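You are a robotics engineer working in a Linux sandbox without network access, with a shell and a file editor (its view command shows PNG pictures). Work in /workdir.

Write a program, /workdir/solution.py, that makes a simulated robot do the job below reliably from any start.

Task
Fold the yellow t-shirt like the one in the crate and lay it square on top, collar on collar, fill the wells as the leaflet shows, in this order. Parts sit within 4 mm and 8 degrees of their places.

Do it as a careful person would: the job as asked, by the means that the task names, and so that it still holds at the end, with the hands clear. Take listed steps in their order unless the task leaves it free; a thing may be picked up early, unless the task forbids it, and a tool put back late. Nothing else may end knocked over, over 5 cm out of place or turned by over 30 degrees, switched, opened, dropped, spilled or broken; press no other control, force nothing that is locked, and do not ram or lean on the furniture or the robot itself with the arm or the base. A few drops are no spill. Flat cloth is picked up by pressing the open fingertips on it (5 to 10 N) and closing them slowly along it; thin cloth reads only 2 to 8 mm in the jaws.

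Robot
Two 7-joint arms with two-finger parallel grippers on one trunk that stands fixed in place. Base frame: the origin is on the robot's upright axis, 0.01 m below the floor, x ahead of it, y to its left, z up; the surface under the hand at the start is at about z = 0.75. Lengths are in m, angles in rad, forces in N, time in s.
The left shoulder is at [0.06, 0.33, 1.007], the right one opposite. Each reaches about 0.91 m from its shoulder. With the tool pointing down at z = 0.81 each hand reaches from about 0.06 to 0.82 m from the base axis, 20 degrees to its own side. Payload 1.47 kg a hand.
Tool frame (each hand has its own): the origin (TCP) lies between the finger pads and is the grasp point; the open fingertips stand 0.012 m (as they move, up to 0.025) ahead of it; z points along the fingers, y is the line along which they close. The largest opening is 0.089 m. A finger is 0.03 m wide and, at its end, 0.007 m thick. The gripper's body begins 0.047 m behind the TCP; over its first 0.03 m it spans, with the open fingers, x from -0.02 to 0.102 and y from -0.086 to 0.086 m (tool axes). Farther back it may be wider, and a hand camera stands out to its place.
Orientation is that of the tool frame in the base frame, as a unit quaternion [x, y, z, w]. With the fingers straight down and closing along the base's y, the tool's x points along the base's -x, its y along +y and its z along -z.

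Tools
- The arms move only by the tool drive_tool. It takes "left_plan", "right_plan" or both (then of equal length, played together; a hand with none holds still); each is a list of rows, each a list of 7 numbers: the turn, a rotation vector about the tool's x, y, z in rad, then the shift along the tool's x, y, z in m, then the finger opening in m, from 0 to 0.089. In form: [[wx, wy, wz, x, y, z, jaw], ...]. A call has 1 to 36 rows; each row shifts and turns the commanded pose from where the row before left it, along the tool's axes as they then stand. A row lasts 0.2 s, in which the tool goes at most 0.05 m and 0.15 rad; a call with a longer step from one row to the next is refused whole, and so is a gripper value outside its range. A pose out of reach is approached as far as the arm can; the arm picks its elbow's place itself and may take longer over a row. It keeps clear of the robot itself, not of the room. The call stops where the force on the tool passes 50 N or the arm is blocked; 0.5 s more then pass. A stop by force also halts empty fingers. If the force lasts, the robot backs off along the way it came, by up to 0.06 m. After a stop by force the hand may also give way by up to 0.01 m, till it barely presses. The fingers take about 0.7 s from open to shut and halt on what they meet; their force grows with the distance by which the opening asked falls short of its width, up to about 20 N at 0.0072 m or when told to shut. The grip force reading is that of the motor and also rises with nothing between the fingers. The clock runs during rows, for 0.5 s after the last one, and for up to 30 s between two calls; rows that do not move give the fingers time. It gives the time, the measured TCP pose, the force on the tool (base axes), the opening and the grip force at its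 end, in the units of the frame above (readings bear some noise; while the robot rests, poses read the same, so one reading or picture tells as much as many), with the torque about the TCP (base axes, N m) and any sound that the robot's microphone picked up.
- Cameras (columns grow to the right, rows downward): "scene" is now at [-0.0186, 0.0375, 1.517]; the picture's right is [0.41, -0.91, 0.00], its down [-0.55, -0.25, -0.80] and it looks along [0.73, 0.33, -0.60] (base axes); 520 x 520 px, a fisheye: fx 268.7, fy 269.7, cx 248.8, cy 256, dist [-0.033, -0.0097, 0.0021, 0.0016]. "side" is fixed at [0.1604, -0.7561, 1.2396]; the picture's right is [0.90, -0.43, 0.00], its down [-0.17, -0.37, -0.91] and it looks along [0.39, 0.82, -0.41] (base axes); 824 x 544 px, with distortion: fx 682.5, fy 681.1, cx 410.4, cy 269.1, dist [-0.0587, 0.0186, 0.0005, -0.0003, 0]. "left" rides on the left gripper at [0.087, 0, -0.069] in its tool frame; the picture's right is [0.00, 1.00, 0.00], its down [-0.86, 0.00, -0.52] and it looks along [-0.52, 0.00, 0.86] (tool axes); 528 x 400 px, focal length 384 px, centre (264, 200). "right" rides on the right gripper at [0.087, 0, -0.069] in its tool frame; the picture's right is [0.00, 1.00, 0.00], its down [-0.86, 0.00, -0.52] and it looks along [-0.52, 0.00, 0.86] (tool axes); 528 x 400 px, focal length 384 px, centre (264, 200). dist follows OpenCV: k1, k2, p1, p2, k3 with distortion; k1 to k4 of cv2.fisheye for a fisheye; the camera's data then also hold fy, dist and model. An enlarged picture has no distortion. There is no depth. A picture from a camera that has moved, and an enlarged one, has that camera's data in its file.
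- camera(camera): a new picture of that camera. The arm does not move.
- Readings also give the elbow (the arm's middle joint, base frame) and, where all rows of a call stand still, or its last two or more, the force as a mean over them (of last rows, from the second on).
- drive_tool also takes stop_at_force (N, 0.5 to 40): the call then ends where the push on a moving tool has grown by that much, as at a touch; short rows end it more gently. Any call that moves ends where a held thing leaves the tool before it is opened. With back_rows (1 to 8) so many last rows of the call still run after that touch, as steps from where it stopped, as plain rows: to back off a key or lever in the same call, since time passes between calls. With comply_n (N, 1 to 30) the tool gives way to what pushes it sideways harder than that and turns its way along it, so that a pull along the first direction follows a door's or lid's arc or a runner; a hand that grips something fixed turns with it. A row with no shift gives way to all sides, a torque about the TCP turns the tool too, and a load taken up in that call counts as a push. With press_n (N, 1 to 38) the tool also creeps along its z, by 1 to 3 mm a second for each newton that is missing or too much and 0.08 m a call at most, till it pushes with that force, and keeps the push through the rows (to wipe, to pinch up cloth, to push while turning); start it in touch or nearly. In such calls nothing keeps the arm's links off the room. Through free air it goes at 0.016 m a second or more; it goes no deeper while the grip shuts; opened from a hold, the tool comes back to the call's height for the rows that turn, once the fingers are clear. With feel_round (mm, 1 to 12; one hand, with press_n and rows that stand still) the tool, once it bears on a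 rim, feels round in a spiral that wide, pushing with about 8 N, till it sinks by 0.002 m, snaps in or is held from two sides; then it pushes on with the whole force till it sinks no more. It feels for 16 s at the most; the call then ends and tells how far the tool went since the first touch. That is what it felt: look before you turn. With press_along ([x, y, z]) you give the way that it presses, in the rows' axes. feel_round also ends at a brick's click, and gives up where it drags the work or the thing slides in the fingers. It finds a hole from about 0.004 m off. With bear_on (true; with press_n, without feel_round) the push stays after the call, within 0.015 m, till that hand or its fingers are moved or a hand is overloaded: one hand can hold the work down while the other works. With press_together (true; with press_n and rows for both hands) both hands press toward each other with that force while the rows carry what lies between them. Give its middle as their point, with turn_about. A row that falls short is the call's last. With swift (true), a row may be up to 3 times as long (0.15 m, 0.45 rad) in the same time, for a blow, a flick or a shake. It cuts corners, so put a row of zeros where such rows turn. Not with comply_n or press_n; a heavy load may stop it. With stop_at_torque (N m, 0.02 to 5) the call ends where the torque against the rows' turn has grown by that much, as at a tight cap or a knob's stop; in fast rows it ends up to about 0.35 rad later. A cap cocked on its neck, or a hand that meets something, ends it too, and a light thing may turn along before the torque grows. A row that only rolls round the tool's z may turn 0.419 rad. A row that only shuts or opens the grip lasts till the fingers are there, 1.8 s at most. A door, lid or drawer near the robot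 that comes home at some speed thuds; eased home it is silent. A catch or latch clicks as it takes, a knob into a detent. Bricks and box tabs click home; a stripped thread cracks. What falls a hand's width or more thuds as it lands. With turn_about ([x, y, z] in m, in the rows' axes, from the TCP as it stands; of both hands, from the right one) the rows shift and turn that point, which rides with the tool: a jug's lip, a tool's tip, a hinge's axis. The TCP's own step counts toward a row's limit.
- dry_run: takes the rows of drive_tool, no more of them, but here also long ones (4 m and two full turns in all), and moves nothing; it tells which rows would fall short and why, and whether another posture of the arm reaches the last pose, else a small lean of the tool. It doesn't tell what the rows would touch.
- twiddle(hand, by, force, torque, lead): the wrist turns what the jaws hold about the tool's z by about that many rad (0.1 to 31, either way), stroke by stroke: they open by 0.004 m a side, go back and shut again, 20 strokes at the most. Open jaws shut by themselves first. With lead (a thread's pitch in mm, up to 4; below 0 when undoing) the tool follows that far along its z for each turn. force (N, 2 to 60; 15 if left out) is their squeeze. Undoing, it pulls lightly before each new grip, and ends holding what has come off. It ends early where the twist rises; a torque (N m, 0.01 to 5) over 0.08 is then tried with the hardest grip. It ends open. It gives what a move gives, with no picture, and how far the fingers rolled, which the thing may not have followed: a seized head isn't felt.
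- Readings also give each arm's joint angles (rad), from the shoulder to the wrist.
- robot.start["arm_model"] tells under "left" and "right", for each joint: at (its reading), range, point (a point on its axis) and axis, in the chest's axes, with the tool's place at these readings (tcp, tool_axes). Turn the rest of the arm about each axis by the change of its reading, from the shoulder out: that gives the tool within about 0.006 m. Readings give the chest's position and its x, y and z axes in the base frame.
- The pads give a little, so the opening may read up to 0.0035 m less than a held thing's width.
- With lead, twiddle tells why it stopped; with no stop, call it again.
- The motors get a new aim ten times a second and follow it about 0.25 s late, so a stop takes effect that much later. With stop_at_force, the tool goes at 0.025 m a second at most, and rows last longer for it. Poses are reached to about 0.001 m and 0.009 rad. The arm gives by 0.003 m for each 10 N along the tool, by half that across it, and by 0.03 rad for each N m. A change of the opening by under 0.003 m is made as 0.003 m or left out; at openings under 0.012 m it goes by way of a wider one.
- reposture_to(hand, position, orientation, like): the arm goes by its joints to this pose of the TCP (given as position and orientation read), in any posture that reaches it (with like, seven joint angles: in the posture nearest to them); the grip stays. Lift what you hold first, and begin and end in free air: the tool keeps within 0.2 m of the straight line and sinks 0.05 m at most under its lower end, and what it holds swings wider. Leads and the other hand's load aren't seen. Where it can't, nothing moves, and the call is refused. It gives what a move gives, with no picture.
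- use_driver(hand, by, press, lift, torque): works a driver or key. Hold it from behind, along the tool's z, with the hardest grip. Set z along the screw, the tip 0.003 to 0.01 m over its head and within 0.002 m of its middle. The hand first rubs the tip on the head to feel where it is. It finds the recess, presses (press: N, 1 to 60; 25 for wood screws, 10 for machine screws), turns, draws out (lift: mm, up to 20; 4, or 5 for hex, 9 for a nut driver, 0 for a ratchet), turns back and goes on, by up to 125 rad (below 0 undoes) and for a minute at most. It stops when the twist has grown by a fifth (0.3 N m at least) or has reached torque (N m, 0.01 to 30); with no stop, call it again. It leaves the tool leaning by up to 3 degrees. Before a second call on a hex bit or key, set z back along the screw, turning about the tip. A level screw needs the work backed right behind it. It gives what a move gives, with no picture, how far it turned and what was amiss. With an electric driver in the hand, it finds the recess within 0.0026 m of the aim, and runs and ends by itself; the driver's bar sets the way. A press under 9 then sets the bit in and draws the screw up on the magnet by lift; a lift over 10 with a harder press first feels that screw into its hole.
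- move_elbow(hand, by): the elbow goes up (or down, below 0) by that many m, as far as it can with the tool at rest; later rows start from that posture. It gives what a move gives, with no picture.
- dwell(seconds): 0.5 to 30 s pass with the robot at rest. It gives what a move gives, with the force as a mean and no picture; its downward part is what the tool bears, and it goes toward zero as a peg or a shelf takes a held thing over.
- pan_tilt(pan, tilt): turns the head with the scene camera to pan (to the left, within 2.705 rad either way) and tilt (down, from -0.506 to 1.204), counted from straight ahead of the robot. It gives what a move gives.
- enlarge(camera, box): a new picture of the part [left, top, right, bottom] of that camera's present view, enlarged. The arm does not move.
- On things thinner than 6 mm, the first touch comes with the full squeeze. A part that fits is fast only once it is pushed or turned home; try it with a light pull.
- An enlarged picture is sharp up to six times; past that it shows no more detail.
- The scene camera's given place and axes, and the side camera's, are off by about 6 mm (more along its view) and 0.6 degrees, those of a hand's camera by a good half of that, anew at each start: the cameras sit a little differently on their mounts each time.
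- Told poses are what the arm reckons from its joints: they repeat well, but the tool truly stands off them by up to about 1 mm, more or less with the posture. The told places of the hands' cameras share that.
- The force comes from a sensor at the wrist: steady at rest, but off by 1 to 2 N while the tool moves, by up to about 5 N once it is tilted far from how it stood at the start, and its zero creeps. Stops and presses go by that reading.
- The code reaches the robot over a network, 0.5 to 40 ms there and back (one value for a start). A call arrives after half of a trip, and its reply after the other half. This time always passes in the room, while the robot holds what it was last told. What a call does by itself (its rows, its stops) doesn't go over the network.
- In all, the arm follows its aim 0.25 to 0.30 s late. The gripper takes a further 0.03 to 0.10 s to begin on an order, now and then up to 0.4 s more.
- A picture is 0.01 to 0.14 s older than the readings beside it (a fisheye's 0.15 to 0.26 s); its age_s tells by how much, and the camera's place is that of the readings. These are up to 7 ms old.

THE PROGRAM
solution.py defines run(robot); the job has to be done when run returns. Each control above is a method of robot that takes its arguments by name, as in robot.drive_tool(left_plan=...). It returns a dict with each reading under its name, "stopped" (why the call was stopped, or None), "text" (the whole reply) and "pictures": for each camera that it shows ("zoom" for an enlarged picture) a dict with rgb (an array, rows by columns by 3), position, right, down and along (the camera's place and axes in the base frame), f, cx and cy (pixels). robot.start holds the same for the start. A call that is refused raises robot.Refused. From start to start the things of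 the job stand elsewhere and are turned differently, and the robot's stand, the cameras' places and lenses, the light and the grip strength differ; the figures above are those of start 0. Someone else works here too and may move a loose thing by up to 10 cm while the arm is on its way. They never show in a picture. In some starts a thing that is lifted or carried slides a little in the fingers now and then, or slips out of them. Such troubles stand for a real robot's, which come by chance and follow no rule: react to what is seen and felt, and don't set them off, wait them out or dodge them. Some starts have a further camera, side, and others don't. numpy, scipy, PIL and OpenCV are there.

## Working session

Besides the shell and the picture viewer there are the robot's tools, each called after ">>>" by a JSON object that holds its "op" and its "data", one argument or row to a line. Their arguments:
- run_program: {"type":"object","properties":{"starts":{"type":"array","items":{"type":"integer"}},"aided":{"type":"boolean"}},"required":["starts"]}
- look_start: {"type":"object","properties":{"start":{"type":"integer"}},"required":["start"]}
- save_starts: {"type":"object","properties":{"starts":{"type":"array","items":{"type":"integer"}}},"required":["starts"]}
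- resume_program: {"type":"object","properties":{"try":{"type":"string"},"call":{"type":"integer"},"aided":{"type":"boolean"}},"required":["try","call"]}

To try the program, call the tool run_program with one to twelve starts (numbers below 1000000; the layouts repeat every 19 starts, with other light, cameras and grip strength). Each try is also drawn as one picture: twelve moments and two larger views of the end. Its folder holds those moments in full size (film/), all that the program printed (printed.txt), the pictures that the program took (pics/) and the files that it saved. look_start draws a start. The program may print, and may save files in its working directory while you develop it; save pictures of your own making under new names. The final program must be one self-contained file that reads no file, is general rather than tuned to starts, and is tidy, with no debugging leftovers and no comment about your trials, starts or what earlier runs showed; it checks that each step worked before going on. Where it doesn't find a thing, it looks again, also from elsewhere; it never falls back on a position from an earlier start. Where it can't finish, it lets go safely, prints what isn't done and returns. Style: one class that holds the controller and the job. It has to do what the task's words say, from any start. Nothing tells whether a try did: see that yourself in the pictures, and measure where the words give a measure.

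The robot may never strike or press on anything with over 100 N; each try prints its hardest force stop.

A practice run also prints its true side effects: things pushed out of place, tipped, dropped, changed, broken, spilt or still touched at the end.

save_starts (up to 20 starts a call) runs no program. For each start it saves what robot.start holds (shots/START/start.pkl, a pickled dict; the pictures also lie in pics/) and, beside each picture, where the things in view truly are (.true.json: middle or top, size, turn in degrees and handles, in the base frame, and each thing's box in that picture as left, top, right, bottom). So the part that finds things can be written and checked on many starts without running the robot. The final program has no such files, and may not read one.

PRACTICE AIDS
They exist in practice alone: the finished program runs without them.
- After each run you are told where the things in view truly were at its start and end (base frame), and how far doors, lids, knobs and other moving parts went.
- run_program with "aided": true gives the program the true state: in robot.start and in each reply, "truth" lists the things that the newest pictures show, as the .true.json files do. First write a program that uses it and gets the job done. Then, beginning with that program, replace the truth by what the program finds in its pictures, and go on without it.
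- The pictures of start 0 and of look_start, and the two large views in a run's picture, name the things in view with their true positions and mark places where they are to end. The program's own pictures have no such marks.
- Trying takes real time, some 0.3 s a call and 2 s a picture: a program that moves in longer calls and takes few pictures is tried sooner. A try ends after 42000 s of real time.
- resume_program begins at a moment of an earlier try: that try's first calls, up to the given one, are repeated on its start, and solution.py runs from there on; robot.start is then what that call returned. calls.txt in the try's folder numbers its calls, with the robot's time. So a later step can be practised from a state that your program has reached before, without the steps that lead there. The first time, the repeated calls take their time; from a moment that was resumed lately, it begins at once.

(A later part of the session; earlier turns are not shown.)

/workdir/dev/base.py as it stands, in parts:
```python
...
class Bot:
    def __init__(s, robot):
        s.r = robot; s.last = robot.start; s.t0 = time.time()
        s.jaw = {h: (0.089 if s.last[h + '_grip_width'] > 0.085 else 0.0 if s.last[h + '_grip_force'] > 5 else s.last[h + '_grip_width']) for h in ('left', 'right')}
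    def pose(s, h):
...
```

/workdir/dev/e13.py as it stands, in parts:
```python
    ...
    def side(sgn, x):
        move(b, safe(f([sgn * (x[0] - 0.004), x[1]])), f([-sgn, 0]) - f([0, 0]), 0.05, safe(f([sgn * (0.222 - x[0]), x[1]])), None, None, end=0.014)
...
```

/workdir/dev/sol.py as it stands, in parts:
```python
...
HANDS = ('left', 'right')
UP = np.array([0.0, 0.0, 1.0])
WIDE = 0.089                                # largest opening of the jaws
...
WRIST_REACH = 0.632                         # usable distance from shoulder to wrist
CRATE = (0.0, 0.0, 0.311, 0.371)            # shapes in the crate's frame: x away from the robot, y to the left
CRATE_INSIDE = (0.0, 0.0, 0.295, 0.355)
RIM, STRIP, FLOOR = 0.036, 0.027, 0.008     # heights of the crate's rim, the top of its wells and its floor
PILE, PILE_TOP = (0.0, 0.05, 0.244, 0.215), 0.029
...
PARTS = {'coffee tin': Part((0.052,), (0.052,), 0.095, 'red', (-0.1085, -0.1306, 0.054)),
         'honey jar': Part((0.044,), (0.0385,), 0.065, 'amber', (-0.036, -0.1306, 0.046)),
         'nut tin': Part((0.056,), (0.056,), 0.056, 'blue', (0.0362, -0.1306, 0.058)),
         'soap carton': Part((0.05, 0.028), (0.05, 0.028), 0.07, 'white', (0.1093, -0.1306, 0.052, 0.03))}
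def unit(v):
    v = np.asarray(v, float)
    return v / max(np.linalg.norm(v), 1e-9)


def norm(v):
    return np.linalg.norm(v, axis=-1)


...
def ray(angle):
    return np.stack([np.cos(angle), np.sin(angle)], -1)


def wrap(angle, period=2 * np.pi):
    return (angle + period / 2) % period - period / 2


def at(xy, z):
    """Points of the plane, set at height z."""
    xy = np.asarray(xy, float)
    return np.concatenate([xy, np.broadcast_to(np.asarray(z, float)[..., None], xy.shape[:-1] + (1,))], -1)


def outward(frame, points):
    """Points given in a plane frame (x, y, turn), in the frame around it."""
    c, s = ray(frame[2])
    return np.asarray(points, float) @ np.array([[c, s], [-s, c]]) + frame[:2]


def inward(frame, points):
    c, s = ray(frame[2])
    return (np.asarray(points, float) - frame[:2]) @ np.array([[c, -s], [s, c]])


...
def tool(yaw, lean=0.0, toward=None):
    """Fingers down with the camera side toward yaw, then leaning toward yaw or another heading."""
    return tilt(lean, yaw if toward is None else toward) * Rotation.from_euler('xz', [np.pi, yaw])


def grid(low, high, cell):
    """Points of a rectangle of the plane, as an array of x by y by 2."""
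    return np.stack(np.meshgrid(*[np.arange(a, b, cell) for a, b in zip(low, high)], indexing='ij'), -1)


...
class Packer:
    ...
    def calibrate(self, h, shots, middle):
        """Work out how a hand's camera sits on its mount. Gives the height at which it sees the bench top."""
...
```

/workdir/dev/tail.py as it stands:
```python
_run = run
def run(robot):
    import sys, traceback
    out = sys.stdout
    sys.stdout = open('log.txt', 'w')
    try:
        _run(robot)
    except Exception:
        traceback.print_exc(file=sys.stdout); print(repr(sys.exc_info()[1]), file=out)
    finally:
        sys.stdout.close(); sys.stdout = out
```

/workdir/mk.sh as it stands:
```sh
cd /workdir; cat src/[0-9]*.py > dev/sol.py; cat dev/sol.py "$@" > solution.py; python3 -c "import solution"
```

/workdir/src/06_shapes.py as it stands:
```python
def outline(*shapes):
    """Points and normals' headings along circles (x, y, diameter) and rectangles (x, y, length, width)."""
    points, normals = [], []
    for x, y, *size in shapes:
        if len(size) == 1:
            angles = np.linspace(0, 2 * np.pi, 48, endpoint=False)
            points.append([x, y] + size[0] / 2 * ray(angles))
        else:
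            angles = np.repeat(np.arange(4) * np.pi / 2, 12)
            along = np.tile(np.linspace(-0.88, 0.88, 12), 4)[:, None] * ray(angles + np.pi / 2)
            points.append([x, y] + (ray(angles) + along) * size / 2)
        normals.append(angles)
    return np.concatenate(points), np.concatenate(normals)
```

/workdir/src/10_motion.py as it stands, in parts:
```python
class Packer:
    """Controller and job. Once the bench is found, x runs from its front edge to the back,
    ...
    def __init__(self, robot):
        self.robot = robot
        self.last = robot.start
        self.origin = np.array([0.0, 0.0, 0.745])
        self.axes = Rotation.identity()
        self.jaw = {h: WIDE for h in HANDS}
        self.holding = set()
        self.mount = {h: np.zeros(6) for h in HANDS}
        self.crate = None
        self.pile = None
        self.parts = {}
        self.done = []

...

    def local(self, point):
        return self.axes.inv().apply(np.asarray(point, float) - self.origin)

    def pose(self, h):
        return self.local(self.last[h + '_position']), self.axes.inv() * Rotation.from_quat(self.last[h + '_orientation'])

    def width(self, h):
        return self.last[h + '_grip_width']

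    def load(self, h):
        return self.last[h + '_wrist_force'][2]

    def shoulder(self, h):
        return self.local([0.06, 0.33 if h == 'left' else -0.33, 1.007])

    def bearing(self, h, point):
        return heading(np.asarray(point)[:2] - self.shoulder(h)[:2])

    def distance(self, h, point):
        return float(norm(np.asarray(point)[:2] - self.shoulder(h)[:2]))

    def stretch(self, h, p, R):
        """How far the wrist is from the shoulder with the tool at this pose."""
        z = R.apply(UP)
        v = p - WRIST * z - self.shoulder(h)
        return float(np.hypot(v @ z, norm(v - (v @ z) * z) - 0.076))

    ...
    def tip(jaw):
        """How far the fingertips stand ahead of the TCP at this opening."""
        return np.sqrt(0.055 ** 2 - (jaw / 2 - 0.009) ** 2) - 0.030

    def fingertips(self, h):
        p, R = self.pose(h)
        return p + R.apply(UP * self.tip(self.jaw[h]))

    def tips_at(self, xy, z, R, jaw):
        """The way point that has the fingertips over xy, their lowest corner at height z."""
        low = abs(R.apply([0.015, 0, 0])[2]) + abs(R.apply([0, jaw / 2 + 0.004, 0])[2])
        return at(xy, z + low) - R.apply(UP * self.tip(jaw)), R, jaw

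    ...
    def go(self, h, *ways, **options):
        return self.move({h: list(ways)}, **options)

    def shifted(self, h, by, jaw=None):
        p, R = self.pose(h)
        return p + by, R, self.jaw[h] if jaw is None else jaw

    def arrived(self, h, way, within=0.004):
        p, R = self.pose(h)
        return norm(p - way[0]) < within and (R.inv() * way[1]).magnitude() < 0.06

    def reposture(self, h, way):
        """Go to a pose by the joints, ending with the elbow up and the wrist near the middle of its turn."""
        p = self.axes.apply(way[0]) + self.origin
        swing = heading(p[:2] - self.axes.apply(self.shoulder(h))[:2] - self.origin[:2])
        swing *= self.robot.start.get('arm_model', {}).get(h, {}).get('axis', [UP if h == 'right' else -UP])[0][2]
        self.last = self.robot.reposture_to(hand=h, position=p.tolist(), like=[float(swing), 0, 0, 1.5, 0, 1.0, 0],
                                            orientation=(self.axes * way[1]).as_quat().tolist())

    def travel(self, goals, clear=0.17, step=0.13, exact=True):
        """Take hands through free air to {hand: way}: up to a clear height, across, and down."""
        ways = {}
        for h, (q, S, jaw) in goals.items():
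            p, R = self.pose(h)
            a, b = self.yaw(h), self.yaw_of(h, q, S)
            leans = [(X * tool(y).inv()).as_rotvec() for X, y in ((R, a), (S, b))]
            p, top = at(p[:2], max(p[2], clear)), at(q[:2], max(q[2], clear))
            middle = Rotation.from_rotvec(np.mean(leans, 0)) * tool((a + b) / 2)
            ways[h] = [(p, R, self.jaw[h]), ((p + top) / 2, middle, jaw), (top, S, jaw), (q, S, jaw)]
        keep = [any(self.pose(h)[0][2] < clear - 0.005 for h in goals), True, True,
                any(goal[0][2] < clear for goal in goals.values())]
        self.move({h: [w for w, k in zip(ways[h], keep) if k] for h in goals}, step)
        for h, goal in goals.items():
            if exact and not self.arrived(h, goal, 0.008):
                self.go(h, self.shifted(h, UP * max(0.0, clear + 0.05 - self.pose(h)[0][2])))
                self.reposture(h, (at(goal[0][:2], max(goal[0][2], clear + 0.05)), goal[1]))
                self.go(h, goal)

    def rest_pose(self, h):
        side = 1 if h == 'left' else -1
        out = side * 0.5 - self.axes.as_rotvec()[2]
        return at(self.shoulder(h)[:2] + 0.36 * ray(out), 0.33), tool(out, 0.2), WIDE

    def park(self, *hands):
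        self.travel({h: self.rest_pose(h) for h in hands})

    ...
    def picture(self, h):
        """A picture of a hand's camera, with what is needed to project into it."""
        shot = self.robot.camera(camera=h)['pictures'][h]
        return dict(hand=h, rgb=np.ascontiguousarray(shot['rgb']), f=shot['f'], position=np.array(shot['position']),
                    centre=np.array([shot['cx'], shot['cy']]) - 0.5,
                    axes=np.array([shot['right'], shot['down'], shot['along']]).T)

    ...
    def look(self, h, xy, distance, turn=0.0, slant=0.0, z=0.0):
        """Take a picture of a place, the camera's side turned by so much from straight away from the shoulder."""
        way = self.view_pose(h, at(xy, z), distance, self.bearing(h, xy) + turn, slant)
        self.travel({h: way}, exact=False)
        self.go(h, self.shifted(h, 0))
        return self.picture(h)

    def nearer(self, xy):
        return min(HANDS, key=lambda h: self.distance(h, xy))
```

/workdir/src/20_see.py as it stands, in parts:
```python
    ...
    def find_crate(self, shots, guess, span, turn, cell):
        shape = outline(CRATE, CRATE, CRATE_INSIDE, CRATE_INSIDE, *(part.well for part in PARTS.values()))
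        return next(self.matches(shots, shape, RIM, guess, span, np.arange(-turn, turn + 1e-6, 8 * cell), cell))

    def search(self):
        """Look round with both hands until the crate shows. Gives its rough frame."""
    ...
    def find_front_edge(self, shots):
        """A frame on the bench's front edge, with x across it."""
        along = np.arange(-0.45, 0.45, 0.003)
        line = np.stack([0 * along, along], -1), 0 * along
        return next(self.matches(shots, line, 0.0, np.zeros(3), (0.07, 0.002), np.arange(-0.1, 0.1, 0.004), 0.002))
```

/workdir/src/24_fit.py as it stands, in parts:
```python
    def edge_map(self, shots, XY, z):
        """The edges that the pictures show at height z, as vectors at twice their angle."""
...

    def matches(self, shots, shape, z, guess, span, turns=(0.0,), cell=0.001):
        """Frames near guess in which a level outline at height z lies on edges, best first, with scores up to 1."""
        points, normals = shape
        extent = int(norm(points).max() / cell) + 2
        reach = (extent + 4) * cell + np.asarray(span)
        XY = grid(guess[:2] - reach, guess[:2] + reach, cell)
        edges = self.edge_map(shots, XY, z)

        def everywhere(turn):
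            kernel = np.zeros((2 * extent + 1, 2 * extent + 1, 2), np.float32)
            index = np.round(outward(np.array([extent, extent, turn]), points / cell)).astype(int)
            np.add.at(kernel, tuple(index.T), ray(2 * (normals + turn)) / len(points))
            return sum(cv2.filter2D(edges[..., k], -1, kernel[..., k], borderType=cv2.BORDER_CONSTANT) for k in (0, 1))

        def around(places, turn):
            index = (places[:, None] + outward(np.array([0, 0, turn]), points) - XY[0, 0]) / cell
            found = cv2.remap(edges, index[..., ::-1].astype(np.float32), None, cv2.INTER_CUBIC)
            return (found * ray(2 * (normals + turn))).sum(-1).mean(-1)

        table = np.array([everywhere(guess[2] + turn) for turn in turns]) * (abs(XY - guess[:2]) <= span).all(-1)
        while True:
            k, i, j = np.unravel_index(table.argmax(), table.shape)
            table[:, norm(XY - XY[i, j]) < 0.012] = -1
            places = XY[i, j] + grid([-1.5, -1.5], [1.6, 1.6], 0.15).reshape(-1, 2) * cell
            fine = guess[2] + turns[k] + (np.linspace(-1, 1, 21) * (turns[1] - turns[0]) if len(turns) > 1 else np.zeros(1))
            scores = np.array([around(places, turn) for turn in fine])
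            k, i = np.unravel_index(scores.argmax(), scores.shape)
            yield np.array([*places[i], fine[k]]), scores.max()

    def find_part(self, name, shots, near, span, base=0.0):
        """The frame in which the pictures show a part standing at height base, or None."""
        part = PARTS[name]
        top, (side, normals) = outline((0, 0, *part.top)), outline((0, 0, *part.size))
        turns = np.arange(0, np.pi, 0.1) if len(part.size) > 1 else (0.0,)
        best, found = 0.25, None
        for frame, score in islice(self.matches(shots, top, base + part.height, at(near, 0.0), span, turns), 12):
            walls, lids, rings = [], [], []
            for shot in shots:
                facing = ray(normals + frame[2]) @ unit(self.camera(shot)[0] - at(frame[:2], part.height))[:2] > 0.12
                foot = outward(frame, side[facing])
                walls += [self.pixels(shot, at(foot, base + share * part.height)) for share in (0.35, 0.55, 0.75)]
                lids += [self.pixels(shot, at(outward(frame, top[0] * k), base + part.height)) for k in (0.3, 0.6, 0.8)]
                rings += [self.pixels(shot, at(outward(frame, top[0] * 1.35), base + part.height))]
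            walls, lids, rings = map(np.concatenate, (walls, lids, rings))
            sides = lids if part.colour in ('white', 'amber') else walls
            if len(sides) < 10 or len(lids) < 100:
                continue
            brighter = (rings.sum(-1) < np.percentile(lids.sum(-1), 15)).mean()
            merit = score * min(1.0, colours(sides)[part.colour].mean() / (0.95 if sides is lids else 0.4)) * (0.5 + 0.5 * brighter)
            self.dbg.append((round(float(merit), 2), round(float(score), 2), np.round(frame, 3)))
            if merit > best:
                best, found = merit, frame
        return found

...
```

```bash
cd /workdir && python3 - <<'E'
s=open('src/24_fit.py').read()
a=s.index("    def matches");b=s.index("    def find_part")
s=s[:a]+'''    def matches(self, shots, levels, guess, span, turns=(0.0,), cell=0.001):
        """Frames near guess in which outlines, {height: outline}, lie on edges, best first, with scores up to 1."""
        extent = int(max(norm(points).max() for points, _ in levels.values()) / cell) + 2
        reach = (extent + 4) * cell + np.asarray(span)
        XY = grid(guess[:2] - reach, guess[:2] + reach, cell)
        levels = [(self.edge_map(shots, XY, z), *shape) for z, shape in levels.items()]

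        def everywhere(turn, edges, points, normals):
            kernel = np.zeros((2 * extent + 1, 2 * extent + 1, 2), np.float32)
            index = np.round(outward(np.array([extent, extent, turn]), points / cell)).astype(int)
            np.add.at(kernel, tuple(index.T), ray(2 * (normals + turn)) / len(points))
            return sum(cv2.filter2D(edges[..., k], -1, kernel[..., k], borderType=cv2.BORDER_CONSTANT) for k in (0, 1))

        def around(places, turn, edges, points, normals):
            index = (places[:, None] + outward(np.array([0, 0, turn]), points) - XY[0, 0]) / cell
            found = cv2.remap(edges, index[..., ::-1].astype(np.float32), None, cv2.INTER_CUBIC)
            return (found * ray(2 * (normals + turn))).sum(-1).mean(-1)

        table = np.array([np.mean([everywhere(guess[2] + turn, *level) for level in levels], 0) for turn in turns])
        table[:, (abs(XY - guess[:2]) > span).any(-1)] = -1
        while table.max() > -1:
            k, i, j = np.unravel_index(table.argmax(), table.shape)
            table[:, norm(XY - XY[i, j]) < 0.012] = -1
            places = XY[i, j] + grid([-1.5, -1.5], [1.6, 1.6], 0.15).reshape(-1, 2) * cell
            fine = guess[2] + turns[k] + (np.linspace(-1, 1, 15) * (turns[1] - turns[0]) if len(turns) > 1 else np.zeros(1))
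            scores = np.array([np.mean([around(places, turn, *level) for level in levels], 0) for turn in fine])
            k, i = np.unravel_index(scores.argmax(), scores.shape)
            yield np.array([*places[i], fine[k]]), scores.max()

'''+s[b:]
s=s.replace("self.matches(shots, top, base + part.height, at","self.matches(shots, {base + part.height: top}, at")
s=s.replace("best, found = 0.25, None","best, found = 0.45 if len(part.size) > 1 else 0.28, None")
s=s.replace("            self.dbg.append((round(float(merit), 2), round(float(score), 2), np.round(frame, 3)))\n","")
open('src/24_fit.py','w').write(s)
s=open('src/20_see.py').read()
s=s.replace("""        shape = outline(CRATE, CRATE, CRATE_INSIDE, CRATE_INSIDE, *(part.well for part in PARTS.values()))
        return next(self.matches(shots, shape, RIM, guess""","""        levels = {RIM: outline(CRATE, CRATE_INSIDE), STRIP: outline(*(part.well for part in PARTS.values()))}
        return next(self.matches(shots, levels, guess""")
s=s.replace("self.matches(shots, line, 0.0, np","self.matches(shots, {0.0: line}, np")
s+='''
    def rebase(self, frame, z=0.0):
        self.origin = self.origin + self.axes.apply(at(frame[:2], z))
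        self.axes = self.axes * Rotation.from_euler('z', frame[2])

    def survey(self):
        """Find the crate, calibrate both hand cameras and set the bench frame."""
        for h in HANDS:
            self.reposture(h, self.rest_pose(h))
        crate = self.search()
        self.rebase(at(outward(crate, [-0.28, CRATE[3] / 2]), crate[2]))
        self.park(*HANDS)
        shots, heights = [], []
        for h in HANDS:
            aim = np.array([0.16, np.clip(self.shoulder(h)[1], -0.27, 0.3)])
            views = [self.look(h, aim + offset, *view) for offset, *view in (
                ((0, 0), 0.58, 0, 0), ((0, 0.13), 0.45, 1.4, 0.1), ((0, 0), 0.3, 1.4, 0),
                ((0.1, 0), 0.45, 0, 0.45), ((0, 0), 0.3, -1.4, 0), ((0, -0.13), 0.45, -1.4, 0.1))]
            heights.append(self.calibrate(h, views, aim))
            shots += views
            self.park(h)
        self.rebase(np.zeros(3), np.mean(heights))
        edge, score = self.find_front_edge(shots)
        if score < 0.25:
            raise RuntimeError("the bench's edge does not show")
        self.rebase(edge)
        self.crate = np.array([0.28, -CRATE[3] / 2, 0.0])
        self.locate_crate()

    def locate_crate(self):
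        h = self.nearer(self.crate)
        for turn in (0.0, 0.7, -0.7):
            shot = self.look(h, self.crate[:2] - [0.03, 0], 0.55, turn)
            frame, score = self.find_crate([shot], self.crate, 0.12, 0.5, 0.003)
            if score > 0.25:
                self.crate = self.find_crate([shot], frame, 0.005, 0.016, 0.001)[0]
                return
        raise RuntimeError('the crate is no longer in sight')

    def take_stock(self):
        """Find on the bench all parts that are not yet in their wells."""
        self.parts = {name: self.well(name) for name in PARTS if name in self.done}
        for x, ys in ((0.1, (-0.45, -0.25, -0.05, 0.15)), (0.32, (-0.52, -0.44)), (0.2, (0.15, 0.35, 0.55)),
                      (0.04, (-0.55, -0.35, -0.15, 0.05))):
            if len(self.parts) < len(PARTS):
                shots = [self.look(self.nearer((x, y)), (x, y), 0.45, slant=0.3) for y in ys]
                for name in set(PARTS) - set(self.parts):
                    frame = self.find_part(name, shots, [x + 0.06, np.mean(ys)], (0.2, np.ptp(ys) / 2 + 0.15))
                    if frame is not None:
                        self.parts[name] = frame
'''
open('src/20_see.py','w').write(s)
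s=open('src/10_motion.py').read()
s=s.replace('''        """Take hands through free air to {hand: way}: up to a clear height, across, and down."""
''','''        """Take hands through free air to {hand: way}: up to a clear height, across, and down.
        A hand that has nothing to do is first put aside."""
        for h in set(HANDS) - set(goals) - self.parked - self.holding:
            self.park(h)
        self.parked -= set(goals)
        self.glide(goals, clear, step)
        for h, goal in goals.items():
            if exact and not self.arrived(h, goal, 0.008):
                self.note('REPOSTURE', h, goal[0], self.pose(h)[0], self.last[h + '_joint angles'])
                self.go(h, self.shifted(h, UP * max(0.0, clear + 0.05 - self.pose(h)[0][2])))
                self.reposture(h, (at(goal[0][:2], max(goal[0][2], clear + 0.05)), goal[1]))
                self.go(h, goal)

    def glide(self, goals, clear=0.17, step=0.13):
''')
a=s.index("        for h, goal in goals.items():\n            if exact",s.index("def glide"));b=s.index("    def rest_pose")
s=s[:a]+"\n"+s[b:]
s=s.replace("        self.travel({h: self.rest_pose(h) for h in hands})","        self.glide({h: self.rest_pose(h) for h in hands})\n        self.parked |= set(hands)")
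s=s.replace("        self.holding = set()\n","        self.holding = set()\n        self.parked = set(HANDS)\n")
s=s.replace("    def local(self","    def note(self, *words):\n        print('[%.0f]' % self.last['time'], *[np.round(w, 4) if isinstance(w, (np.ndarray, float, np.floating)) else w for w in words], flush=True)\n\n    def local(self")
open('src/10_motion.py','w').write(s)
s=open('src/06_shapes.py').read()
s+='''def beyond(frame, size, points):
    """How far points lie outside a circle or rectangle of this size; below 0 inside it."""
    points = inward(frame, points)
    if len(size) == 1:
        return norm(points) - size[0] / 2
    out = abs(points) - np.divide(size, 2)
    return norm(np.maximum(out, 0)) + np.minimum(out.max(-1), 0)


'''
open('src/06_shapes.py','w').write(s)
E
cat > src/30_parts.py <<'E'

    # ------------------------------------------------------------------ handling the parts and the crate

    def well(self, name):
        return at(outward(self.crate, PARTS[name].well[:2]), self.crate[2])

    def obstacles(self, but=None):
        """Frame, footprint and height of what stands on the bench."""
        pile = at(outward(self.crate, PILE[:2]), self.crate[2])
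        return [(self.crate, CRATE[2:], RIM), (pile, np.add(PILE[2:], 0.02), PILE_TOP + 0.045 * ('shirt' in self.done))] + [
            (frame, PARTS[name].size, PARTS[name].height + FLOOR * (name in self.done))
            for name, frame in self.parts.items() if name != but]

    def clearance(self, way, but=None):
        """The least distance between the gripper at a way point and the things on the bench."""
        p, R, jaw = way
        hull = [(x, side * (jaw / 2 + y), z) for x in (-0.016, 0, 0.016) for side in (1, -1)
                for y, z in ((0, self.tip(jaw)), (0.008, self.tip(jaw)), (0.014, 0), (0.024, -0.022), (0.041, -0.047))]
        hull += [(x, y, z) for y in (-0.04, 0, 0.04)
                 for x, z in ((-0.02, -0.047), (0.04, -0.047), (0.102, -0.047), (-0.04, -0.08), (-0.045, -0.12))]
        hull = p + R.apply(hull)
        return min(np.maximum(beyond(frame, size, hull[:, :2]), hull[:, 2] - top).min() for frame, size, top in self.obstacles(but))

    def grip_way(self, name, xy, base, yaw, lean, play):
        """The way point that has the fingers round the upper end of a part standing at xy."""
        part = PARTS[name]
        R = tool(yaw, lean)
        pads = self.tips_at(xy, base + max(part.height - 0.04, 0.029), R, part.size[-1])[0] + R.apply(UP * 0.006)
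        return at(xy, pads[2]) - R.apply(UP * 0.006), R, min(part.size[-1] + play, WIDE)

    def plan_grip(self, name, goal, base):
        """The hand, the lean, and the tool's headings at a part and at its goal that suit best."""
        plans = []
        for h in HANDS:
            for lean in np.arange(0, 1.1, 0.1):
                ends = []
                for frame, z, play in ((self.parts[name], 0.0, 0.022), (goal, base, 0.01)):
                    options = [(9.0, 0.0)]
                    for yaw in frame[2] + np.arange(0, 6.28, np.pi / (1 if len(PARTS[name].size) > 1 else 12)):
                        turn = abs(wrap(yaw - self.bearing(h, frame)))
                        way = self.grip_way(name, frame[:2], z, yaw, lean, play)
                        if turn < 2.3 and self.stretch(h, *way[:2]) < WRIST_REACH - 0.008:
                            options.append((0.1 * turn + 150 * max(0.0, (0.001 if z else 0.008) - self.clearance(way, name)), yaw))
                    ends.append(min(options))
                plans.append((ends[0][0] + ends[1][0] + lean + self.distance(h, goal), h, lean, ends[0][1], ends[1][1]))
        if min(plans)[0] > 4:
            raise RuntimeError('there is no way to grip the ' + name)
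        return min(plans)[1:]

    def close_views(self, h, xy, z):
        return [self.look(h, xy, 0.27, turn, 0.25, z) for turn in (1.2, -1.2)]

    def pick(self, name, h, yaw, lean):
        """Close a hand on a part, after a last look from just above it."""
        part, frame = PARTS[name], self.parts[name]
        p, R, jaw = self.grip_way(name, frame[:2], 0.0, yaw, lean, 0.022)
        self.travel({h: (p + UP * 0.1, R, WIDE)})
        again = self.find_part(name, [self.picture(h)], frame[:2], 0.02, trusting=True)
        if again is None or norm(again[:2] - frame[:2]) > 0.005:
            raise RuntimeError('the %s is not where it was' % name)
        self.go(h, (p + UP * 0.045, R, jaw))
        if self.go(h, (p, R, jaw), stop_at_force=4) or not self.arrived(h, (p, R)):
            raise RuntimeError('the fingers do not get round the ' + name)
        self.go(h, (p, R, part.size[-1] + 0.006), (p, R, part.size[-1] - 0.005), rest=1)
        self.note('grip', name, h, yaw, lean, again - frame, self.width(h), self.last[h + '_grip_force'])
        if abs(self.width(h) - part.size[-1]) > 0.004:
            raise RuntimeError('the %s is not in the fingers' % name)
        self.holding.add(h)

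    def route(self, name, start, goal):
        """A point to pass and a height that take a part to its goal as low as may be."""
        vias = np.vstack([grid([0.04, -0.53], [0.45, 0.2], 0.02).reshape(-1, 2), (start + goal) / 2])
        share = np.linspace(0, 1, 40)[:, None, None]
        path = np.concatenate([end + share * (vias - end) for end in (start, goal)])
        room = norm(PARTS[name].size) / 2 + 0.015
        height = np.max([top * (beyond(frame, size, path) < room).any(0) for frame, size, top in self.obstacles(name)], 0)
        best = np.argmin(8 * height + norm(vias - start) + norm(vias - goal) + 0.01 * norm(vias - vias[-1]))
        return vias[best], height[best] + 0.014

    def carry(self, name, h, goal, base, yaws, lean):
        start = self.parts[name][:2]
        via, height = self.route(name, start, goal[:2])
        first, last = (self.bearing(h, xy) + wrap(yaw - self.bearing(h, xy)) for xy, yaw in zip((start, goal), yaws))
        stops = ((start, first), (via, (first + last) / 2), (goal[:2], last))
        self.go(h, *(self.grip_way(name, xy, height, yaw, lean, -0.005) for xy, yaw in stops), step=0.03)

    def seat(self, name, h, goal, yaw, lean):
        """Lower the held part into its well; where it meets the edge, try again a little to the side."""
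        def way(offset, z):
            return self.grip_way(name, goal[:2] + offset, z, yaw, lean, -0.005)

        def height():
            return self.pose(h)[0][2] - way(0, 0.0)[0][2]

        offsets = [np.zeros(2)] + [0.0014 * ring * ray(yaw + np.pi * i / (3 * ring)) for ring in (1, 2, 3) for i in range(6 * ring)]
        likely, above = np.zeros(2), STRIP + 0.007
        for _ in range(14):
            offset = offsets.pop(int(np.argmin(norm(np.array(offsets) - likely))))
            self.go(h, way(offset, above), rest=1)
            before = np.array(self.last[h + '_ft_torque'])
            if not self.go(h, way(offset, STRIP - 0.007), step=0.0012, stop_at_force=2.5) or height() < STRIP - 0.004:
                self.go(h, way(offset, FLOOR - 0.003), step=0.002, stop_at_force=7)
                self.note('seated', offset, height(), self.last[h + '_wrist_force'])
                if height() < STRIP - 0.008:
                    return True
            torque = self.axes.inv().apply(self.last[h + '_ft_torque'] - before)
            likely = 0.8 * offset + 0.0014 * unit([torque[1], -torque[0]])
            self.note('rim', offset, height(), self.last[h + '_wrist_force'], torque)
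            above = max(height(), STRIP) + 0.003
            self.go(h, way(offset, above))
        return False

    def release(self, h, play):
        self.holding.discard(h)
        self.go(h, self.shifted(h, 0, min(self.width(h) + play, WIDE)), rest=1)
        self.go(h, self.shifted(h, UP * 0.06), step=0.03)

    def set_down(self, name, h, goal, yaw, lean):
        self.go(h, self.grip_way(name, goal[:2], 0.014, yaw, lean, -0.005), step=0.03)
        self.go(h, self.grip_way(name, goal[:2], -0.003, yaw, lean, -0.005), step=0.002, stop_at_force=3)
        self.parts[name] = goal
        self.release(h, 0.014)

    def free_spot(self, name, limit):
        """A place on the bench for a part, clear of everything and to the right of limit."""
        spots = grid([0.055, -0.52], [0.36, limit], 0.01).reshape(-1, 2)
        room = np.min([beyond(frame, size, spots) for frame, size, _ in self.obstacles(name)], 0)
        cost = norm(spots - self.parts[name][:2]) - 30 * np.minimum(room, 0.062)
        cost += 10 * np.min([[max(0.78, self.distance(h, spot), self.distance(h, self.parts[name])) for spot in spots] for h in HANDS], 0)
        return at(spots[cost.argmin()], 0.0)

    def move_part(self, name, goal=None):
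        """One attempt to take a part to a place on the bench or, without one, into its well."""
        if name not in self.parts:
            raise RuntimeError('the %s is nowhere in sight' % name)
        base = FLOOR if goal is None else 0.0
        h = self.plan_grip(name, self.well(name) if base else goal, base)[0]
        if base:
            goal = self.locate_well(name, h)
        frame = self.find_part(name, self.close_views(h, self.parts[name][:2], PARTS[name].height), self.parts[name][:2], 0.03)
        if frame is None:
            raise RuntimeError('the %s is not where it was' % name)
        self.parts[name] = frame
        h, lean, *yaws = self.plan_grip(name, goal, base)
        self.pick(name, h, yaws[0], lean)
        self.carry(name, h, goal, base, yaws, lean)
        if not base:
            return self.set_down(name, h, goal, yaws[1], lean)
        if not self.seat(name, h, goal, yaws[1], lean):
            self.parts[name] = goal
            self.carry(name, h, frame, 0.0, yaws[::-1], lean)
            self.set_down(name, h, frame, yaws[0], lean)
            raise RuntimeError('the %s does not go into its well' % name)
        self.release(h, 0.011)

    def locate_well(self, name, h):
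        for _ in range(2):
            shots = [self.look(h, self.well(name)[:2], 0.3, turn, 0.0, STRIP) for turn in (1.2, -1.2)]
            empty = [other for other in PARTS if other not in self.done][:2]
            wells = outline(*((*np.subtract(PARTS[other].well[:2], PARTS[name].well[:2]), *PARTS[other].well[2:]) for other in empty))
            frame, score = next(self.matches(shots, {STRIP: wells}, self.well(name), 0.005, cell=0.0007))
            self.note('well', name, frame - self.well(name), score)
            if score > 0.35:
                return frame
            self.locate_crate()
        raise RuntimeError('the well of the %s does not show' % name)

    def sits(self, name):
        """Whether a part is seen to stand on the floor of its well."""
        well = self.well(name)
        shots = [self.look(self.nearer(well), well[:2], 0.27, turn, slant, FLOOR + PARTS[name].height) for turn, slant in ((0.6, 0), (0, 0.6))]
        frame = self.find_part(name, shots, well[:2], 0.015, FLOOR, trusting=True)
        self.note('sits', name, None if frame is None else frame - well)
        return frame is not None and norm(frame[:2] - well[:2]) < 0.005

    def slide_crate(self, axis, to):
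        """Take the crate by its front wall (axis 0) or left wall (axis 1) and slide its middle to this coordinate."""
        shift = (to - self.crate[axis]) * np.eye(3)[axis]
        wall = outward(self.crate, (np.add(CRATE[2:], CRATE_INSIDE[2:]) / 4 * [-1, 1]) * np.eye(2)[axis])
        plans = []
        for h in HANDS:
            yaw = self.bearing(h, wall) + wrap(self.crate[2] + (1 - axis) * np.pi / 2 - self.bearing(h, wall), np.pi)
            for lean in np.arange(0, 0.9, 0.05):
                p, R, _ = self.tips_at(wall, 0.013, tool(yaw, lean), 0.008)
                if max(self.stretch(h, p, R), self.stretch(h, p + shift, R)) < WRIST_REACH - 0.008:
                    plans.append((lean, h, p, R))
        if not plans:
            raise RuntimeError('the crate is out of reach')
        _, h, p, R = min(plans)
        self.travel({h: (p + UP * 0.04, R, 0.024)})
        if self.go(h, (p, R, 0.024), step=0.004, stop_at_force=4) and self.pose(h)[0][2] > p[2] + 0.012:
            raise RuntimeError("the fingers do not get over the crate's wall")
        p = self.pose(h)[0]
        self.go(h, (p, R, 0.0), rest=1)
        self.note('wall', h, self.width(h), self.last[h + '_wrist_force'])
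        if not 0.004 < self.width(h) < 0.012:
            raise RuntimeError("the crate's wall is not in the fingers")
        self.go(h, (p + shift, R, 0.0), stop_at_force=18)
        self.note('slid', self.last['stopped'], self.last[h + '_wrist_force'], self.last[h + '_ft_torque'])
        self.release(h, 0.014)
        self.locate_crate()
        if abs(self.crate[axis] - to) > 0.015:
            raise RuntimeError('the crate does not slide')
E
cat > src/60_job.py <<'E'

    # ------------------------------------------------------------------ the job

    def withdraw(self):
        """Put down whatever is still held, open the hands and take them out of the way."""
        for h in set(HANDS) - self.parked:
            if h in self.holding and self.width(h) > self.jaw[h] + 0.0007:
                self.holding.discard(h)
                self.go(h, self.shifted(h, -UP * max(0.0, self.fingertips(h)[2] - 0.02)), stop_at_force=3)
            self.release(h, 0.014)
        self.park(*HANDS)

    def persist(self, step, *arguments, tries=4):
        """Do a step; where it goes wrong, withdraw, look at everything anew and try it again."""
        for left in reversed(range(tries)):
            try:
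                return step(*arguments)
            except (RuntimeError, self.robot.Refused) as trouble:
                if not left:
                    raise
                print('Trying again:', trouble)
                self.withdraw()
                self.locate_crate()
                self.take_stock()

    def clear_bench(self, limit):
        """Move aside the parts that stand to the left of limit."""
        for name in sorted(self.parts, key=lambda name: self.parts[name][1]):
            if self.parts[name][1] > limit:
                self.move_part(name, self.free_spot(name, limit))

    def fill(self, name):
        if name in self.parts:
            self.move_part(name)
        if not self.sits(name):
            raise RuntimeError('the %s does not sit in its well' % name)
        self.done.append(name)
        self.parts[name] = self.well(name)
E
python3 - <<'E'
s=open('/workdir/src/24_fit.py').read()
s=s.replace("near, span, base=0.0):","near, span, base=0.0, trusting=False):")
s=s.replace('''at height base, or None."""''','''at height base, or None.
        Trusting, the outline of its top is enough; else its colour has to show too."""''')
s=s.replace('''            walls, lids, rings = [], [], []
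''','''            if trusting:
                self.note('top', name, score)
                return frame if score > 0.4 else None
            walls, lids, rings = [], [], []
''')
open('/workdir/src/24_fit.py','w').write(s)
E
cat > dev/d2.py <<'E'

def run(robot):
    b = Packer(robot); b.survey(); b.take_stock(); b.note(b.origin, b.axes.as_rotvec(), b.crate, b.parts)
    b.persist(b.clear_bench, -0.09)
    home = b.crate.copy()
    b.persist(b.slide_crate, 1, home[1] + 0.13); b.note(b.crate)
    b.persist(b.slide_crate, 1, home[1]); b.note(b.crate)
    for n in PARTS: b.persist(b.fill, n)
    b.withdraw()
E
sh mk.sh dev/d2.py dev/tail.py
```

```text
(no output)
```

>>> {"op": "run_program", "data": {
  "starts": [102,105,108,113]
}}

```text
start 102: the program ran to its end; ended at 327 s after 264 calls; force stops 0; side effects: none; picture: runs/021_start102/film.png
truly, at the start (base frame, m): yellow t-shirt middle [0.672, 0.414, 0.776], its own corners (two of the hem, then the upper outer ends) [[0.614, 0.402, 0.756], [0.648, 0.443, 0.752], [0.676, 0.38, 0.751], [0.697, 0.558, 0.757]], the middle of its top edge [0.718, 0.445, 0.752], 20% lying open; coffee tin middle [0.489, -0.328, 0.797], turned -93.0 degrees; honey jar middle [0.54, 0.057, 0.782], turned 136.0 degrees; nut tin middle [0.514, -0.475, 0.778], turned -77.0 degrees; soap carton middle [0.506, -0.25, 0.785], turned 104.0 degrees; folded yellow t-shirt middle [0.714, -0.161, 0.768], turned -88.0 degrees; gift crate middle [0.719, -0.21, 0.768], turned -88.0 degrees
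truly, at the end (base frame, m): yellow t-shirt middle [0.672, 0.414, 0.776], its own corners (two of the hem, then the upper outer ends) [[0.614, 0.402, 0.756], [0.648, 0.443, 0.752], [0.676, 0.38, 0.751], [0.697, 0.558, 0.757]], the middle of its top edge [0.718, 0.445, 0.752], 20% lying open; coffee tin middle [0.593, -0.332, 0.805], turned -112.0 degrees; honey jar middle [0.495, -0.123, 0.782], turned 136.0 degrees; nut tin middle [0.514, -0.475, 0.778], turned -77.0 degrees; soap carton middle [0.506, -0.25, 0.785], turned 104.0 degrees; gift crate middle [0.704, -0.205, 0.768], turned -91.0 degrees; folded yellow t-shirt middle [0.702, -0.156, 0.768], turned -91.0 degrees; leaflet middle [1.016, -0.229, 0.883], turned -89.0 degrees
RuntimeError('the coffee tin is not where it was')

start 105: the program ran to its end; ended at 391 s after 290 calls; force stops 0; side effects: none; picture: runs/021_start105/film.png
truly, at the start (base frame, m): yellow t-shirt middle [0.598, 0.34, 0.763], its own corners (two of the hem, then the upper outer ends) [[0.54, 0.328, 0.743], [0.575, 0.369, 0.739], [0.601, 0.306, 0.738], [0.625, 0.484, 0.744]], the middle of its top edge [0.645, 0.37, 0.739], 20% lying open; coffee tin middle [0.541, 0.022, 0.784], turned 136.0 degrees; honey jar middle [0.464, -0.098, 0.769], turned 161.0 degrees; nut tin middle [0.53, -0.49, 0.765], turned -131.0 degrees; soap carton middle [0.524, -0.183, 0.772], turned 22.0 degrees; folded yellow t-shirt middle [0.722, -0.176, 0.755], turned -88.0 degrees; gift crate middle [0.727, -0.225, 0.755], turned -87.0 degrees
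truly, at the end (base frame, m): yellow t-shirt middle [0.598, 0.34, 0.763], its own corners (two of the hem, then the upper outer ends) [[0.54, 0.328, 0.743], [0.575, 0.369, 0.739], [0.601, 0.306, 0.738], [0.625, 0.484, 0.744]], the middle of its top edge [0.645, 0.37, 0.739], 20% lying open; coffee tin middle [0.632, -0.352, 0.792], turned 106.0 degrees; honey jar middle [0.704, -0.347, 0.777], turned 148.0 degrees; nut tin middle [0.777, -0.342, 0.773], turned -115.0 degrees; soap carton middle [0.849, -0.337, 0.78], turned 4.0 degrees

start 108: the program ran to its end; ended at 391 s after 293 calls; force stops 0; side effects: none; picture: runs/021_start108/film.png
truly, at the start (base frame, m): yellow t-shirt middle [0.67, 0.317, 0.761], its own corners (two of the hem, then the upper outer ends) [[0.611, 0.313, 0.74], [0.65, 0.349, 0.736], [0.669, 0.282, 0.735], [0.715, 0.456, 0.741]], the middle of its top edge [0.72, 0.341, 0.736], 21% lying open; coffee tin middle [0.466, -0.247, 0.782], turned -179.0 degrees; honey jar middle [0.444, -0.131, 0.767], turned -75.0 degrees; nut tin middle [0.41, -0.386, 0.762], turned -109.0 degrees; soap carton middle [0.461, -0.025, 0.769], turned 100.0 degrees; folded yellow t-shirt middle [0.664, -0.228, 0.753], turned -96.0 degrees; gift crate middle [0.663, -0.278, 0.752], turned -95.0 degrees
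truly, at the end (base frame, m): yellow t-shirt middle [0.67, 0.317, 0.761], its own corners (two of the hem, then the upper outer ends) [[0.611, 0.313, 0.74], [0.65, 0.349, 0.736], [0.669, 0.282, 0.735], [0.715, 0.456, 0.741]], the middle of its top edge [0.72, 0.341, 0.736], 21% lying open; coffee tin middle [0.545, -0.39, 0.79], turned 167.0 degrees; honey jar middle [0.615, -0.396, 0.775], turned -88.0 degrees; nut tin middle [0.69, -0.401, 0.77], turned -79.0 degrees; soap carton middle [0.761, -0.407, 0.777], turned -5.0 degrees

start 113: the program ran to its end; ended at 306 s after 221 calls; force stops 0; side effects: none; picture: runs/021_start113/film.png
truly, at the start (base frame, m): yellow t-shirt middle [0.765, 0.374, 0.776], its own corners (two of the hem, then the upper outer ends) [[0.713, 0.346, 0.755], [0.734, 0.395, 0.751], [0.778, 0.342, 0.75], [0.75, 0.519, 0.756]], the middle of its top edge [0.801, 0.416, 0.751], 20% lying open; coffee tin middle [0.542, -0.307, 0.797], turned -84.0 degrees; honey jar middle [0.545, -0.045, 0.782], turned -33.0 degrees; nut tin middle [0.521, -0.49, 0.777], turned -94.0 degrees; soap carton middle [0.53, -0.183, 0.784], turned 57.0 degrees; folded yellow t-shirt middle [0.751, -0.216, 0.768], turned -95.0 degrees; gift crate middle [0.75, -0.266, 0.767], turned -95.0 degrees
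truly, at the end (base frame, m): yellow t-shirt middle [0.765, 0.374, 0.776], its own corners (two of the hem, then the upper outer ends) [[0.713, 0.346, 0.755], [0.734, 0.395, 0.751], [0.778, 0.342, 0.75], [0.75, 0.519, 0.756]], the middle of its top edge [0.801, 0.416, 0.751], 20% lying open; coffee tin middle [0.624, -0.38, 0.805], turned -100.0 degrees; honey jar middle [0.695, -0.389, 0.79], turned -3.0 degrees; nut tin middle [0.767, -0.397, 0.785], turned -84.0 degrees; soap carton middle [0.839, -0.405, 0.792], turned -7.0 degrees
```

```bash
cd /workdir; for d in runs/021*; do echo == $d; cut -c1-170 $d/log.txt | head -50; done
```

```text
== runs/021_start102
[100] [ 0.4271 -0.0368  0.7492] [0.     0.     0.0469] [ 0.2842 -0.1861 -0.0063] {'soap carton': array([ 0.06925   , -0.2173    ,  1.75714286]), 'coffee tin': array([ 0.0
[112] top honey jar 0.7668
[117] grip honey jar right 0.5236 0.0 [ 0.     -0.0007  0.    ] 0.0436 16.5
[129] REPOSTURE left [ 0.2804 -0.0046  0.0803] [ 0.2813 -0.0072  0.0886] [0.267, 1.087, 0.59, 0.906, -0.705, 1.124, 0.846]
[139] wall left 0.008 [0.6, -1.4, 0.1]
[145] slid None [-0.6, -4.6, -0.1] [-0.02, -0.14, -0.01]
[152] [ 0.2867 -0.0591 -0.0503]
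[162] wall left 0.0084 [0.8, -2.5, 0.0]
[168] slid None [-0.2, 2.4, 0.3] [0.15, 0.02, 0.15]
[176] [ 0.2693 -0.1748 -0.0714]
[182] well coffee tin [-0.0002 -0.0054  0.    ] 0.613
[190] top coffee tin 0.7561
[196] grip coffee tin right 0.2618 0.0 [-0.0011 -0.0013  0.    ] 0.052 16.8
[203] seated [0. 0.] 0.0083 [-1.3, -0.8, 5.2]
[211] top coffee tin 0.4645
[211] sits coffee tin [-0.0004 -0.0055  0.0714]
Trying again: the coffee tin does not sit in its well
[240] well coffee tin [ 0.0007 -0.0004  0.    ] 0.3927
[248] top coffee tin 0.5251
Trying again: the coffee tin is not where it was
[280] well coffee tin [ 0.0009 -0.0006  0.    ] 0.3883
[288] top coffee tin 0.4906
Trying again: the coffee tin is not where it was
[320] well coffee tin [ 0.0007 -0.0004  0.    ] 0.3995
[327] top coffee tin 0.5296
Traceback (most recent call last):
  File "solution.py", line 820, in run
    _run(robot)
    ~~~~^^^^^^^
  File "solution.py", line 812, in run
    for n in PARTS: b.persist(b.fill, n)
                    ~~~~~~~~~^^^^^^^^^^^
  File "solution.py", line 783, in persist
    return step(*arguments)
  File "solution.py", line 800, in fill
    self.move_part(name)
    ~~~~~~~~~~~~~~^^^^^^
  File "solution.py", line 708, in move_part
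    self.pick(name, h, yaws[0], lean)
    ~~~~~~~~~^^^^^^^^^^^^^^^^^^^^^^^^
  File "solution.py", line 623, in pick
    raise RuntimeError('the %s is not where it was' % name)
RuntimeError: the coffee tin is not where it was
== runs/021_start105
[70] [ 0.4345 -0.054   0.7373] [0.     0.     0.0509] [ 0.2836 -0.1846  0.0051] {'nut tin': array([ 0.0737 , -0.44015,  0.     ]), 'coffee tin': array([0.10915, 0.0707 , 
[85] top honey jar 0.7524
[91] grip honey jar right 0.2618 0.0 [0.     0.0005 0.    ] 0.0436 16.9
[109] top coffee tin 0.7808
[115] grip coffee tin right 0.5236 0.0 [0.0002 0.0002 0.    ] 0.0512 16.9
[132] wall left 0.0081 [0.1, -4.2, 0.7]
[138] slid None [-1.6, -3.6, 0.6] [-0.07, 0.03, -0.16]
[144] [ 0.2947 -0.0618 -0.0926]
Trying again: the fingers do not get over the crate's wall
[182] wall left 0.0081 [-0.2, -2.9, -0.4]
[188] slid None [-0.3, 4.1, -0.3] [-0.02, -0.01, 0.07]
[196] [ 0.289  -0.1746  0.0251]
[203] well coffee tin [-0.0017  0.0008  0.    ] 0.7436
[212] top coffee tin 0.6584
[217] grip coffee tin right 0.0 0.0 [-0.0003 -0.0001  0.    ] 0.0512 17.1
[226] seated [0. 0.] 0.0125 [0.3, 0.1, -0.3]
[234] top coffee tin 0.6008
[234] sits coffee tin [-0.002   0.0007 -0.0251]
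[239] well honey jar [-0.0021  0.0002  0.    ] 0.7535
[248] top honey jar 0.6784
[253] grip honey jar right 0.0 0.0 [0.0012 0.0006 0.    ] 0.0436 16.7
[263] seated [0. 0.] 0.0085 [0.2, -0.4, -0.3]
[270] top honey jar 0.6697
[270] sits honey jar [-0.0023  0.0003 -0.0251]
[276] well nut tin [-0.0022 -0.0002  0.    ] 0.7413
Trying again: the nut tin is not where it was
[315] well nut tin [-0.0012 -0.0004  0.    ] 0.7597
[323] top nut tin 0.6981
[328] grip nut tin right 6.0214 0.1 [0.0013 0.0007 0.    ] 0.0556 16.8
[338] seated [0. 0.] 0.0077 [-2.0, -1.4, 2.4]
[345] top nut tin 0.6109
[345] sits nut tin [-0.0003 -0.0007 -0.0257]
[350] well soap carton [-0.0015 -0.001   0.    ] 0.769
[359] top soap carton 0.7614
[364] grip soap carton right 0.3714 0.4 [ 0.0004  0.0004 -0.0286] 0.0279 16.5
[372] rim [0. 0.] 0.026 [0.9, -0.2, 0.1] [ 0.0369 -0.062   0.    ]
[378] seated [-0.0014 -0.    ] 0.0083 [-0.5, -0.4, 3.0]
[386] top soap carton 0.6674
[386] sits soap carton [-0.0018 -0.001   0.0029]
== runs/021_start108
[75] [ 0.3973 -0.0555  0.7334] [ 0.      0.     -0.0891] [ 0.2829 -0.1963 -0.0017] {'honey jar': array([ 0.05285, -0.07   ,  0.     ]), 'nut tin': array([ 0.0417 , -0.327
[89] top honey jar 0.762
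[94] grip honey jar right 0.5236 0.0 [-0.0004 -0.0004  0.    ] 0.0432 19.4
[110] top soap carton 0.7501
[115] grip soap carton right 1.8286 0.0 [ 0.0005 -0.0004  0.    ] 0.0281 19.6
[133] wall right 0.0079 [-0.8, -2.9, 0.2]
[139] slid None [0.2, -3.2, 0.0] [-0.01, 0.13, -0.05]
[144] [ 0.297  -0.0778 -0.1269]
Trying again: the fingers do not get over the crate's wall
[181] wall right 0.0079 [0.1, -1.5, 2.5]
[187] slid None [0.3, 4.6, 2.1] [0.15, -0.01, 0.02]
[192] [ 0.2817 -0.1879  0.0103]
[200] well coffee tin [ 0.0008 -0.0002  0.    ] 0.7359
[208] top coffee tin 0.7379
[213] grip coffee tin right 0.2618 0.0 [ 0.0003 -0.0004  0.    ] 0.0512 18.9
[221] seated [0. 0.] 0.0073 [-1.2, 0.0, 3.8]
[231] top coffee tin 0.6671
[231] sits coffee tin [ 0.0016 -0.0001 -0.0103]
[238] well honey jar [ 0.0004 -0.0002  0.    ] 0.7324
[246] top honey jar 0.7705
[251] grip honey jar right 0.5236 0.0 [-0.0003  0.      0.    ] 0.0436 19.1
Trying again: stopped in row 4 (right hand): the held thing left the tool; the commanded pose is now the measured one
[284] well honey jar [0. 0. 0.] 0.7321
[292] top honey jar 0.7673
[297] grip honey jar right 0.5236 0.0 [-0.0004  0.      0.    ] 0.0436 19.2
[306] seated [0. 0.] 0.0081 [-0.4, 0.0, 0.2]
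[313] top honey jar 0.7176
[313] sits honey jar [-0.0013 -0.001  -0.0097]
[319] well nut tin [-0.0001  0.0001  0.    ] 0.7356
[328] top nut tin 0.8353
[333] grip nut tin right 5.7596 0.0 [-0.0003  0.0005  0.    ] 0.0554 18.9
[343] seated [0. 0.] 0.0084 [-0.6, -0.4, 3.1]
[350] top nut tin 0.6424
[350] sits nut tin [ 0.001   0.0002 -0.0097]
[355] well soap carton [0.0002 0.0003 0.    ] 0.7436
[364] top soap carton 0.7735
[369] grip soap carton right 0.0 0.1 [-0.0003  0.0005  0.    ] 0.0281 19.1
[378] seated [0. 0.] 0.0076 [-1.2, 0.0, 2.7]
[385] top soap carton 0.7658
[385] sits soap carton [-0.0003  0.0005 -0.0097]
== runs/021_start113
[68] [ 0.4825 -0.0627  0.7494] [ 0.      0.     -0.0869] [ 0.2836 -0.1799 -0.0017] {'coffee tin': array([ 0.0807, -0.239 ,  0.    ]), 'soap carton': array([ 0.05785   , -
[84] top honey jar 0.7652
[89] grip honey jar right 0.5236 0.0 [0.0012 0.0005 0.    ] 0.0433 16.8
[104] REPOSTURE left [0.2699 0.0016 0.0819] [ 0.2714 -0.0012  0.09  ] [0.78, 1.084, -0.349, 1.021, -0.037, 0.541, 0.634]
[115] wall left 0.0082 [-0.2, 0.7, -0.1]
[120] slid None [-2.1, -2.5, 1.4] [-0.04, 0.1, -0.18]
[128] [ 0.2827 -0.056  -0.0217]
[138] wall left 0.0082 [0.5, 1.9, -0.1]
[144] slid None [0.1, 5.5, 1.4] [-0.02, 0.24, 0.04]
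[153] [ 0.2785 -0.1777 -0.028 ]
[162] well coffee tin [0.0009 0.0008 0.    ] 0.754
[169] top coffee tin 0.8177
[174] grip coffee tin right 0.2618 0.0 [0.0003 0.     0.    ] 0.0519 16.1
[183] seated [0. 0.] 0.0079 [-1.9, 0.5, 3.9]
[190] top coffee tin 0.683
[190] sits coffee tin [0.0017 0.0005 0.028 ]
[196] well honey jar [0.0006 0.0008 0.    ] 0.7672
[203] top honey jar 0.7993
[209] grip honey jar right 5.7596 0.0 [ 0.0007 -0.0008  0.    ] 0.0441 16.7
[218] seated [0. 0.] 0.008 [-1.6, 0.6, 3.2]
[225] top honey jar 0.6455
[225] sits honey jar [ 0.0009 -0.0001  0.028 ]
[231] well nut tin [0.0004 0.0011 0.    ] 0.7592
[239] top nut tin 0.8229
[244] grip nut tin right 6.0214 0.1 [0.0006 0.0003 0.    ] 0.0558 17.1
[254] seated [0. 0.] 0.0101 [-1.6, 0.8, 5.1]
[262] top nut tin 0.7108
[262] sits nut tin [0.0012 0.     0.028 ]
[269] well soap carton [0.0001 0.0012 0.    ] 0.7745
[278] top soap carton 0.7732
[283] grip soap carton right 1.0714 0.4 [0.0004 0.0009 0.0143] 0.0281 16.1
[294] seated [0. 0.] 0.0087 [0.1, -0.3, 2.6]
[300] top soap carton 0.809
[300] sits soap carton [1.200e-03 1.000e-03 3.128e+00]
```

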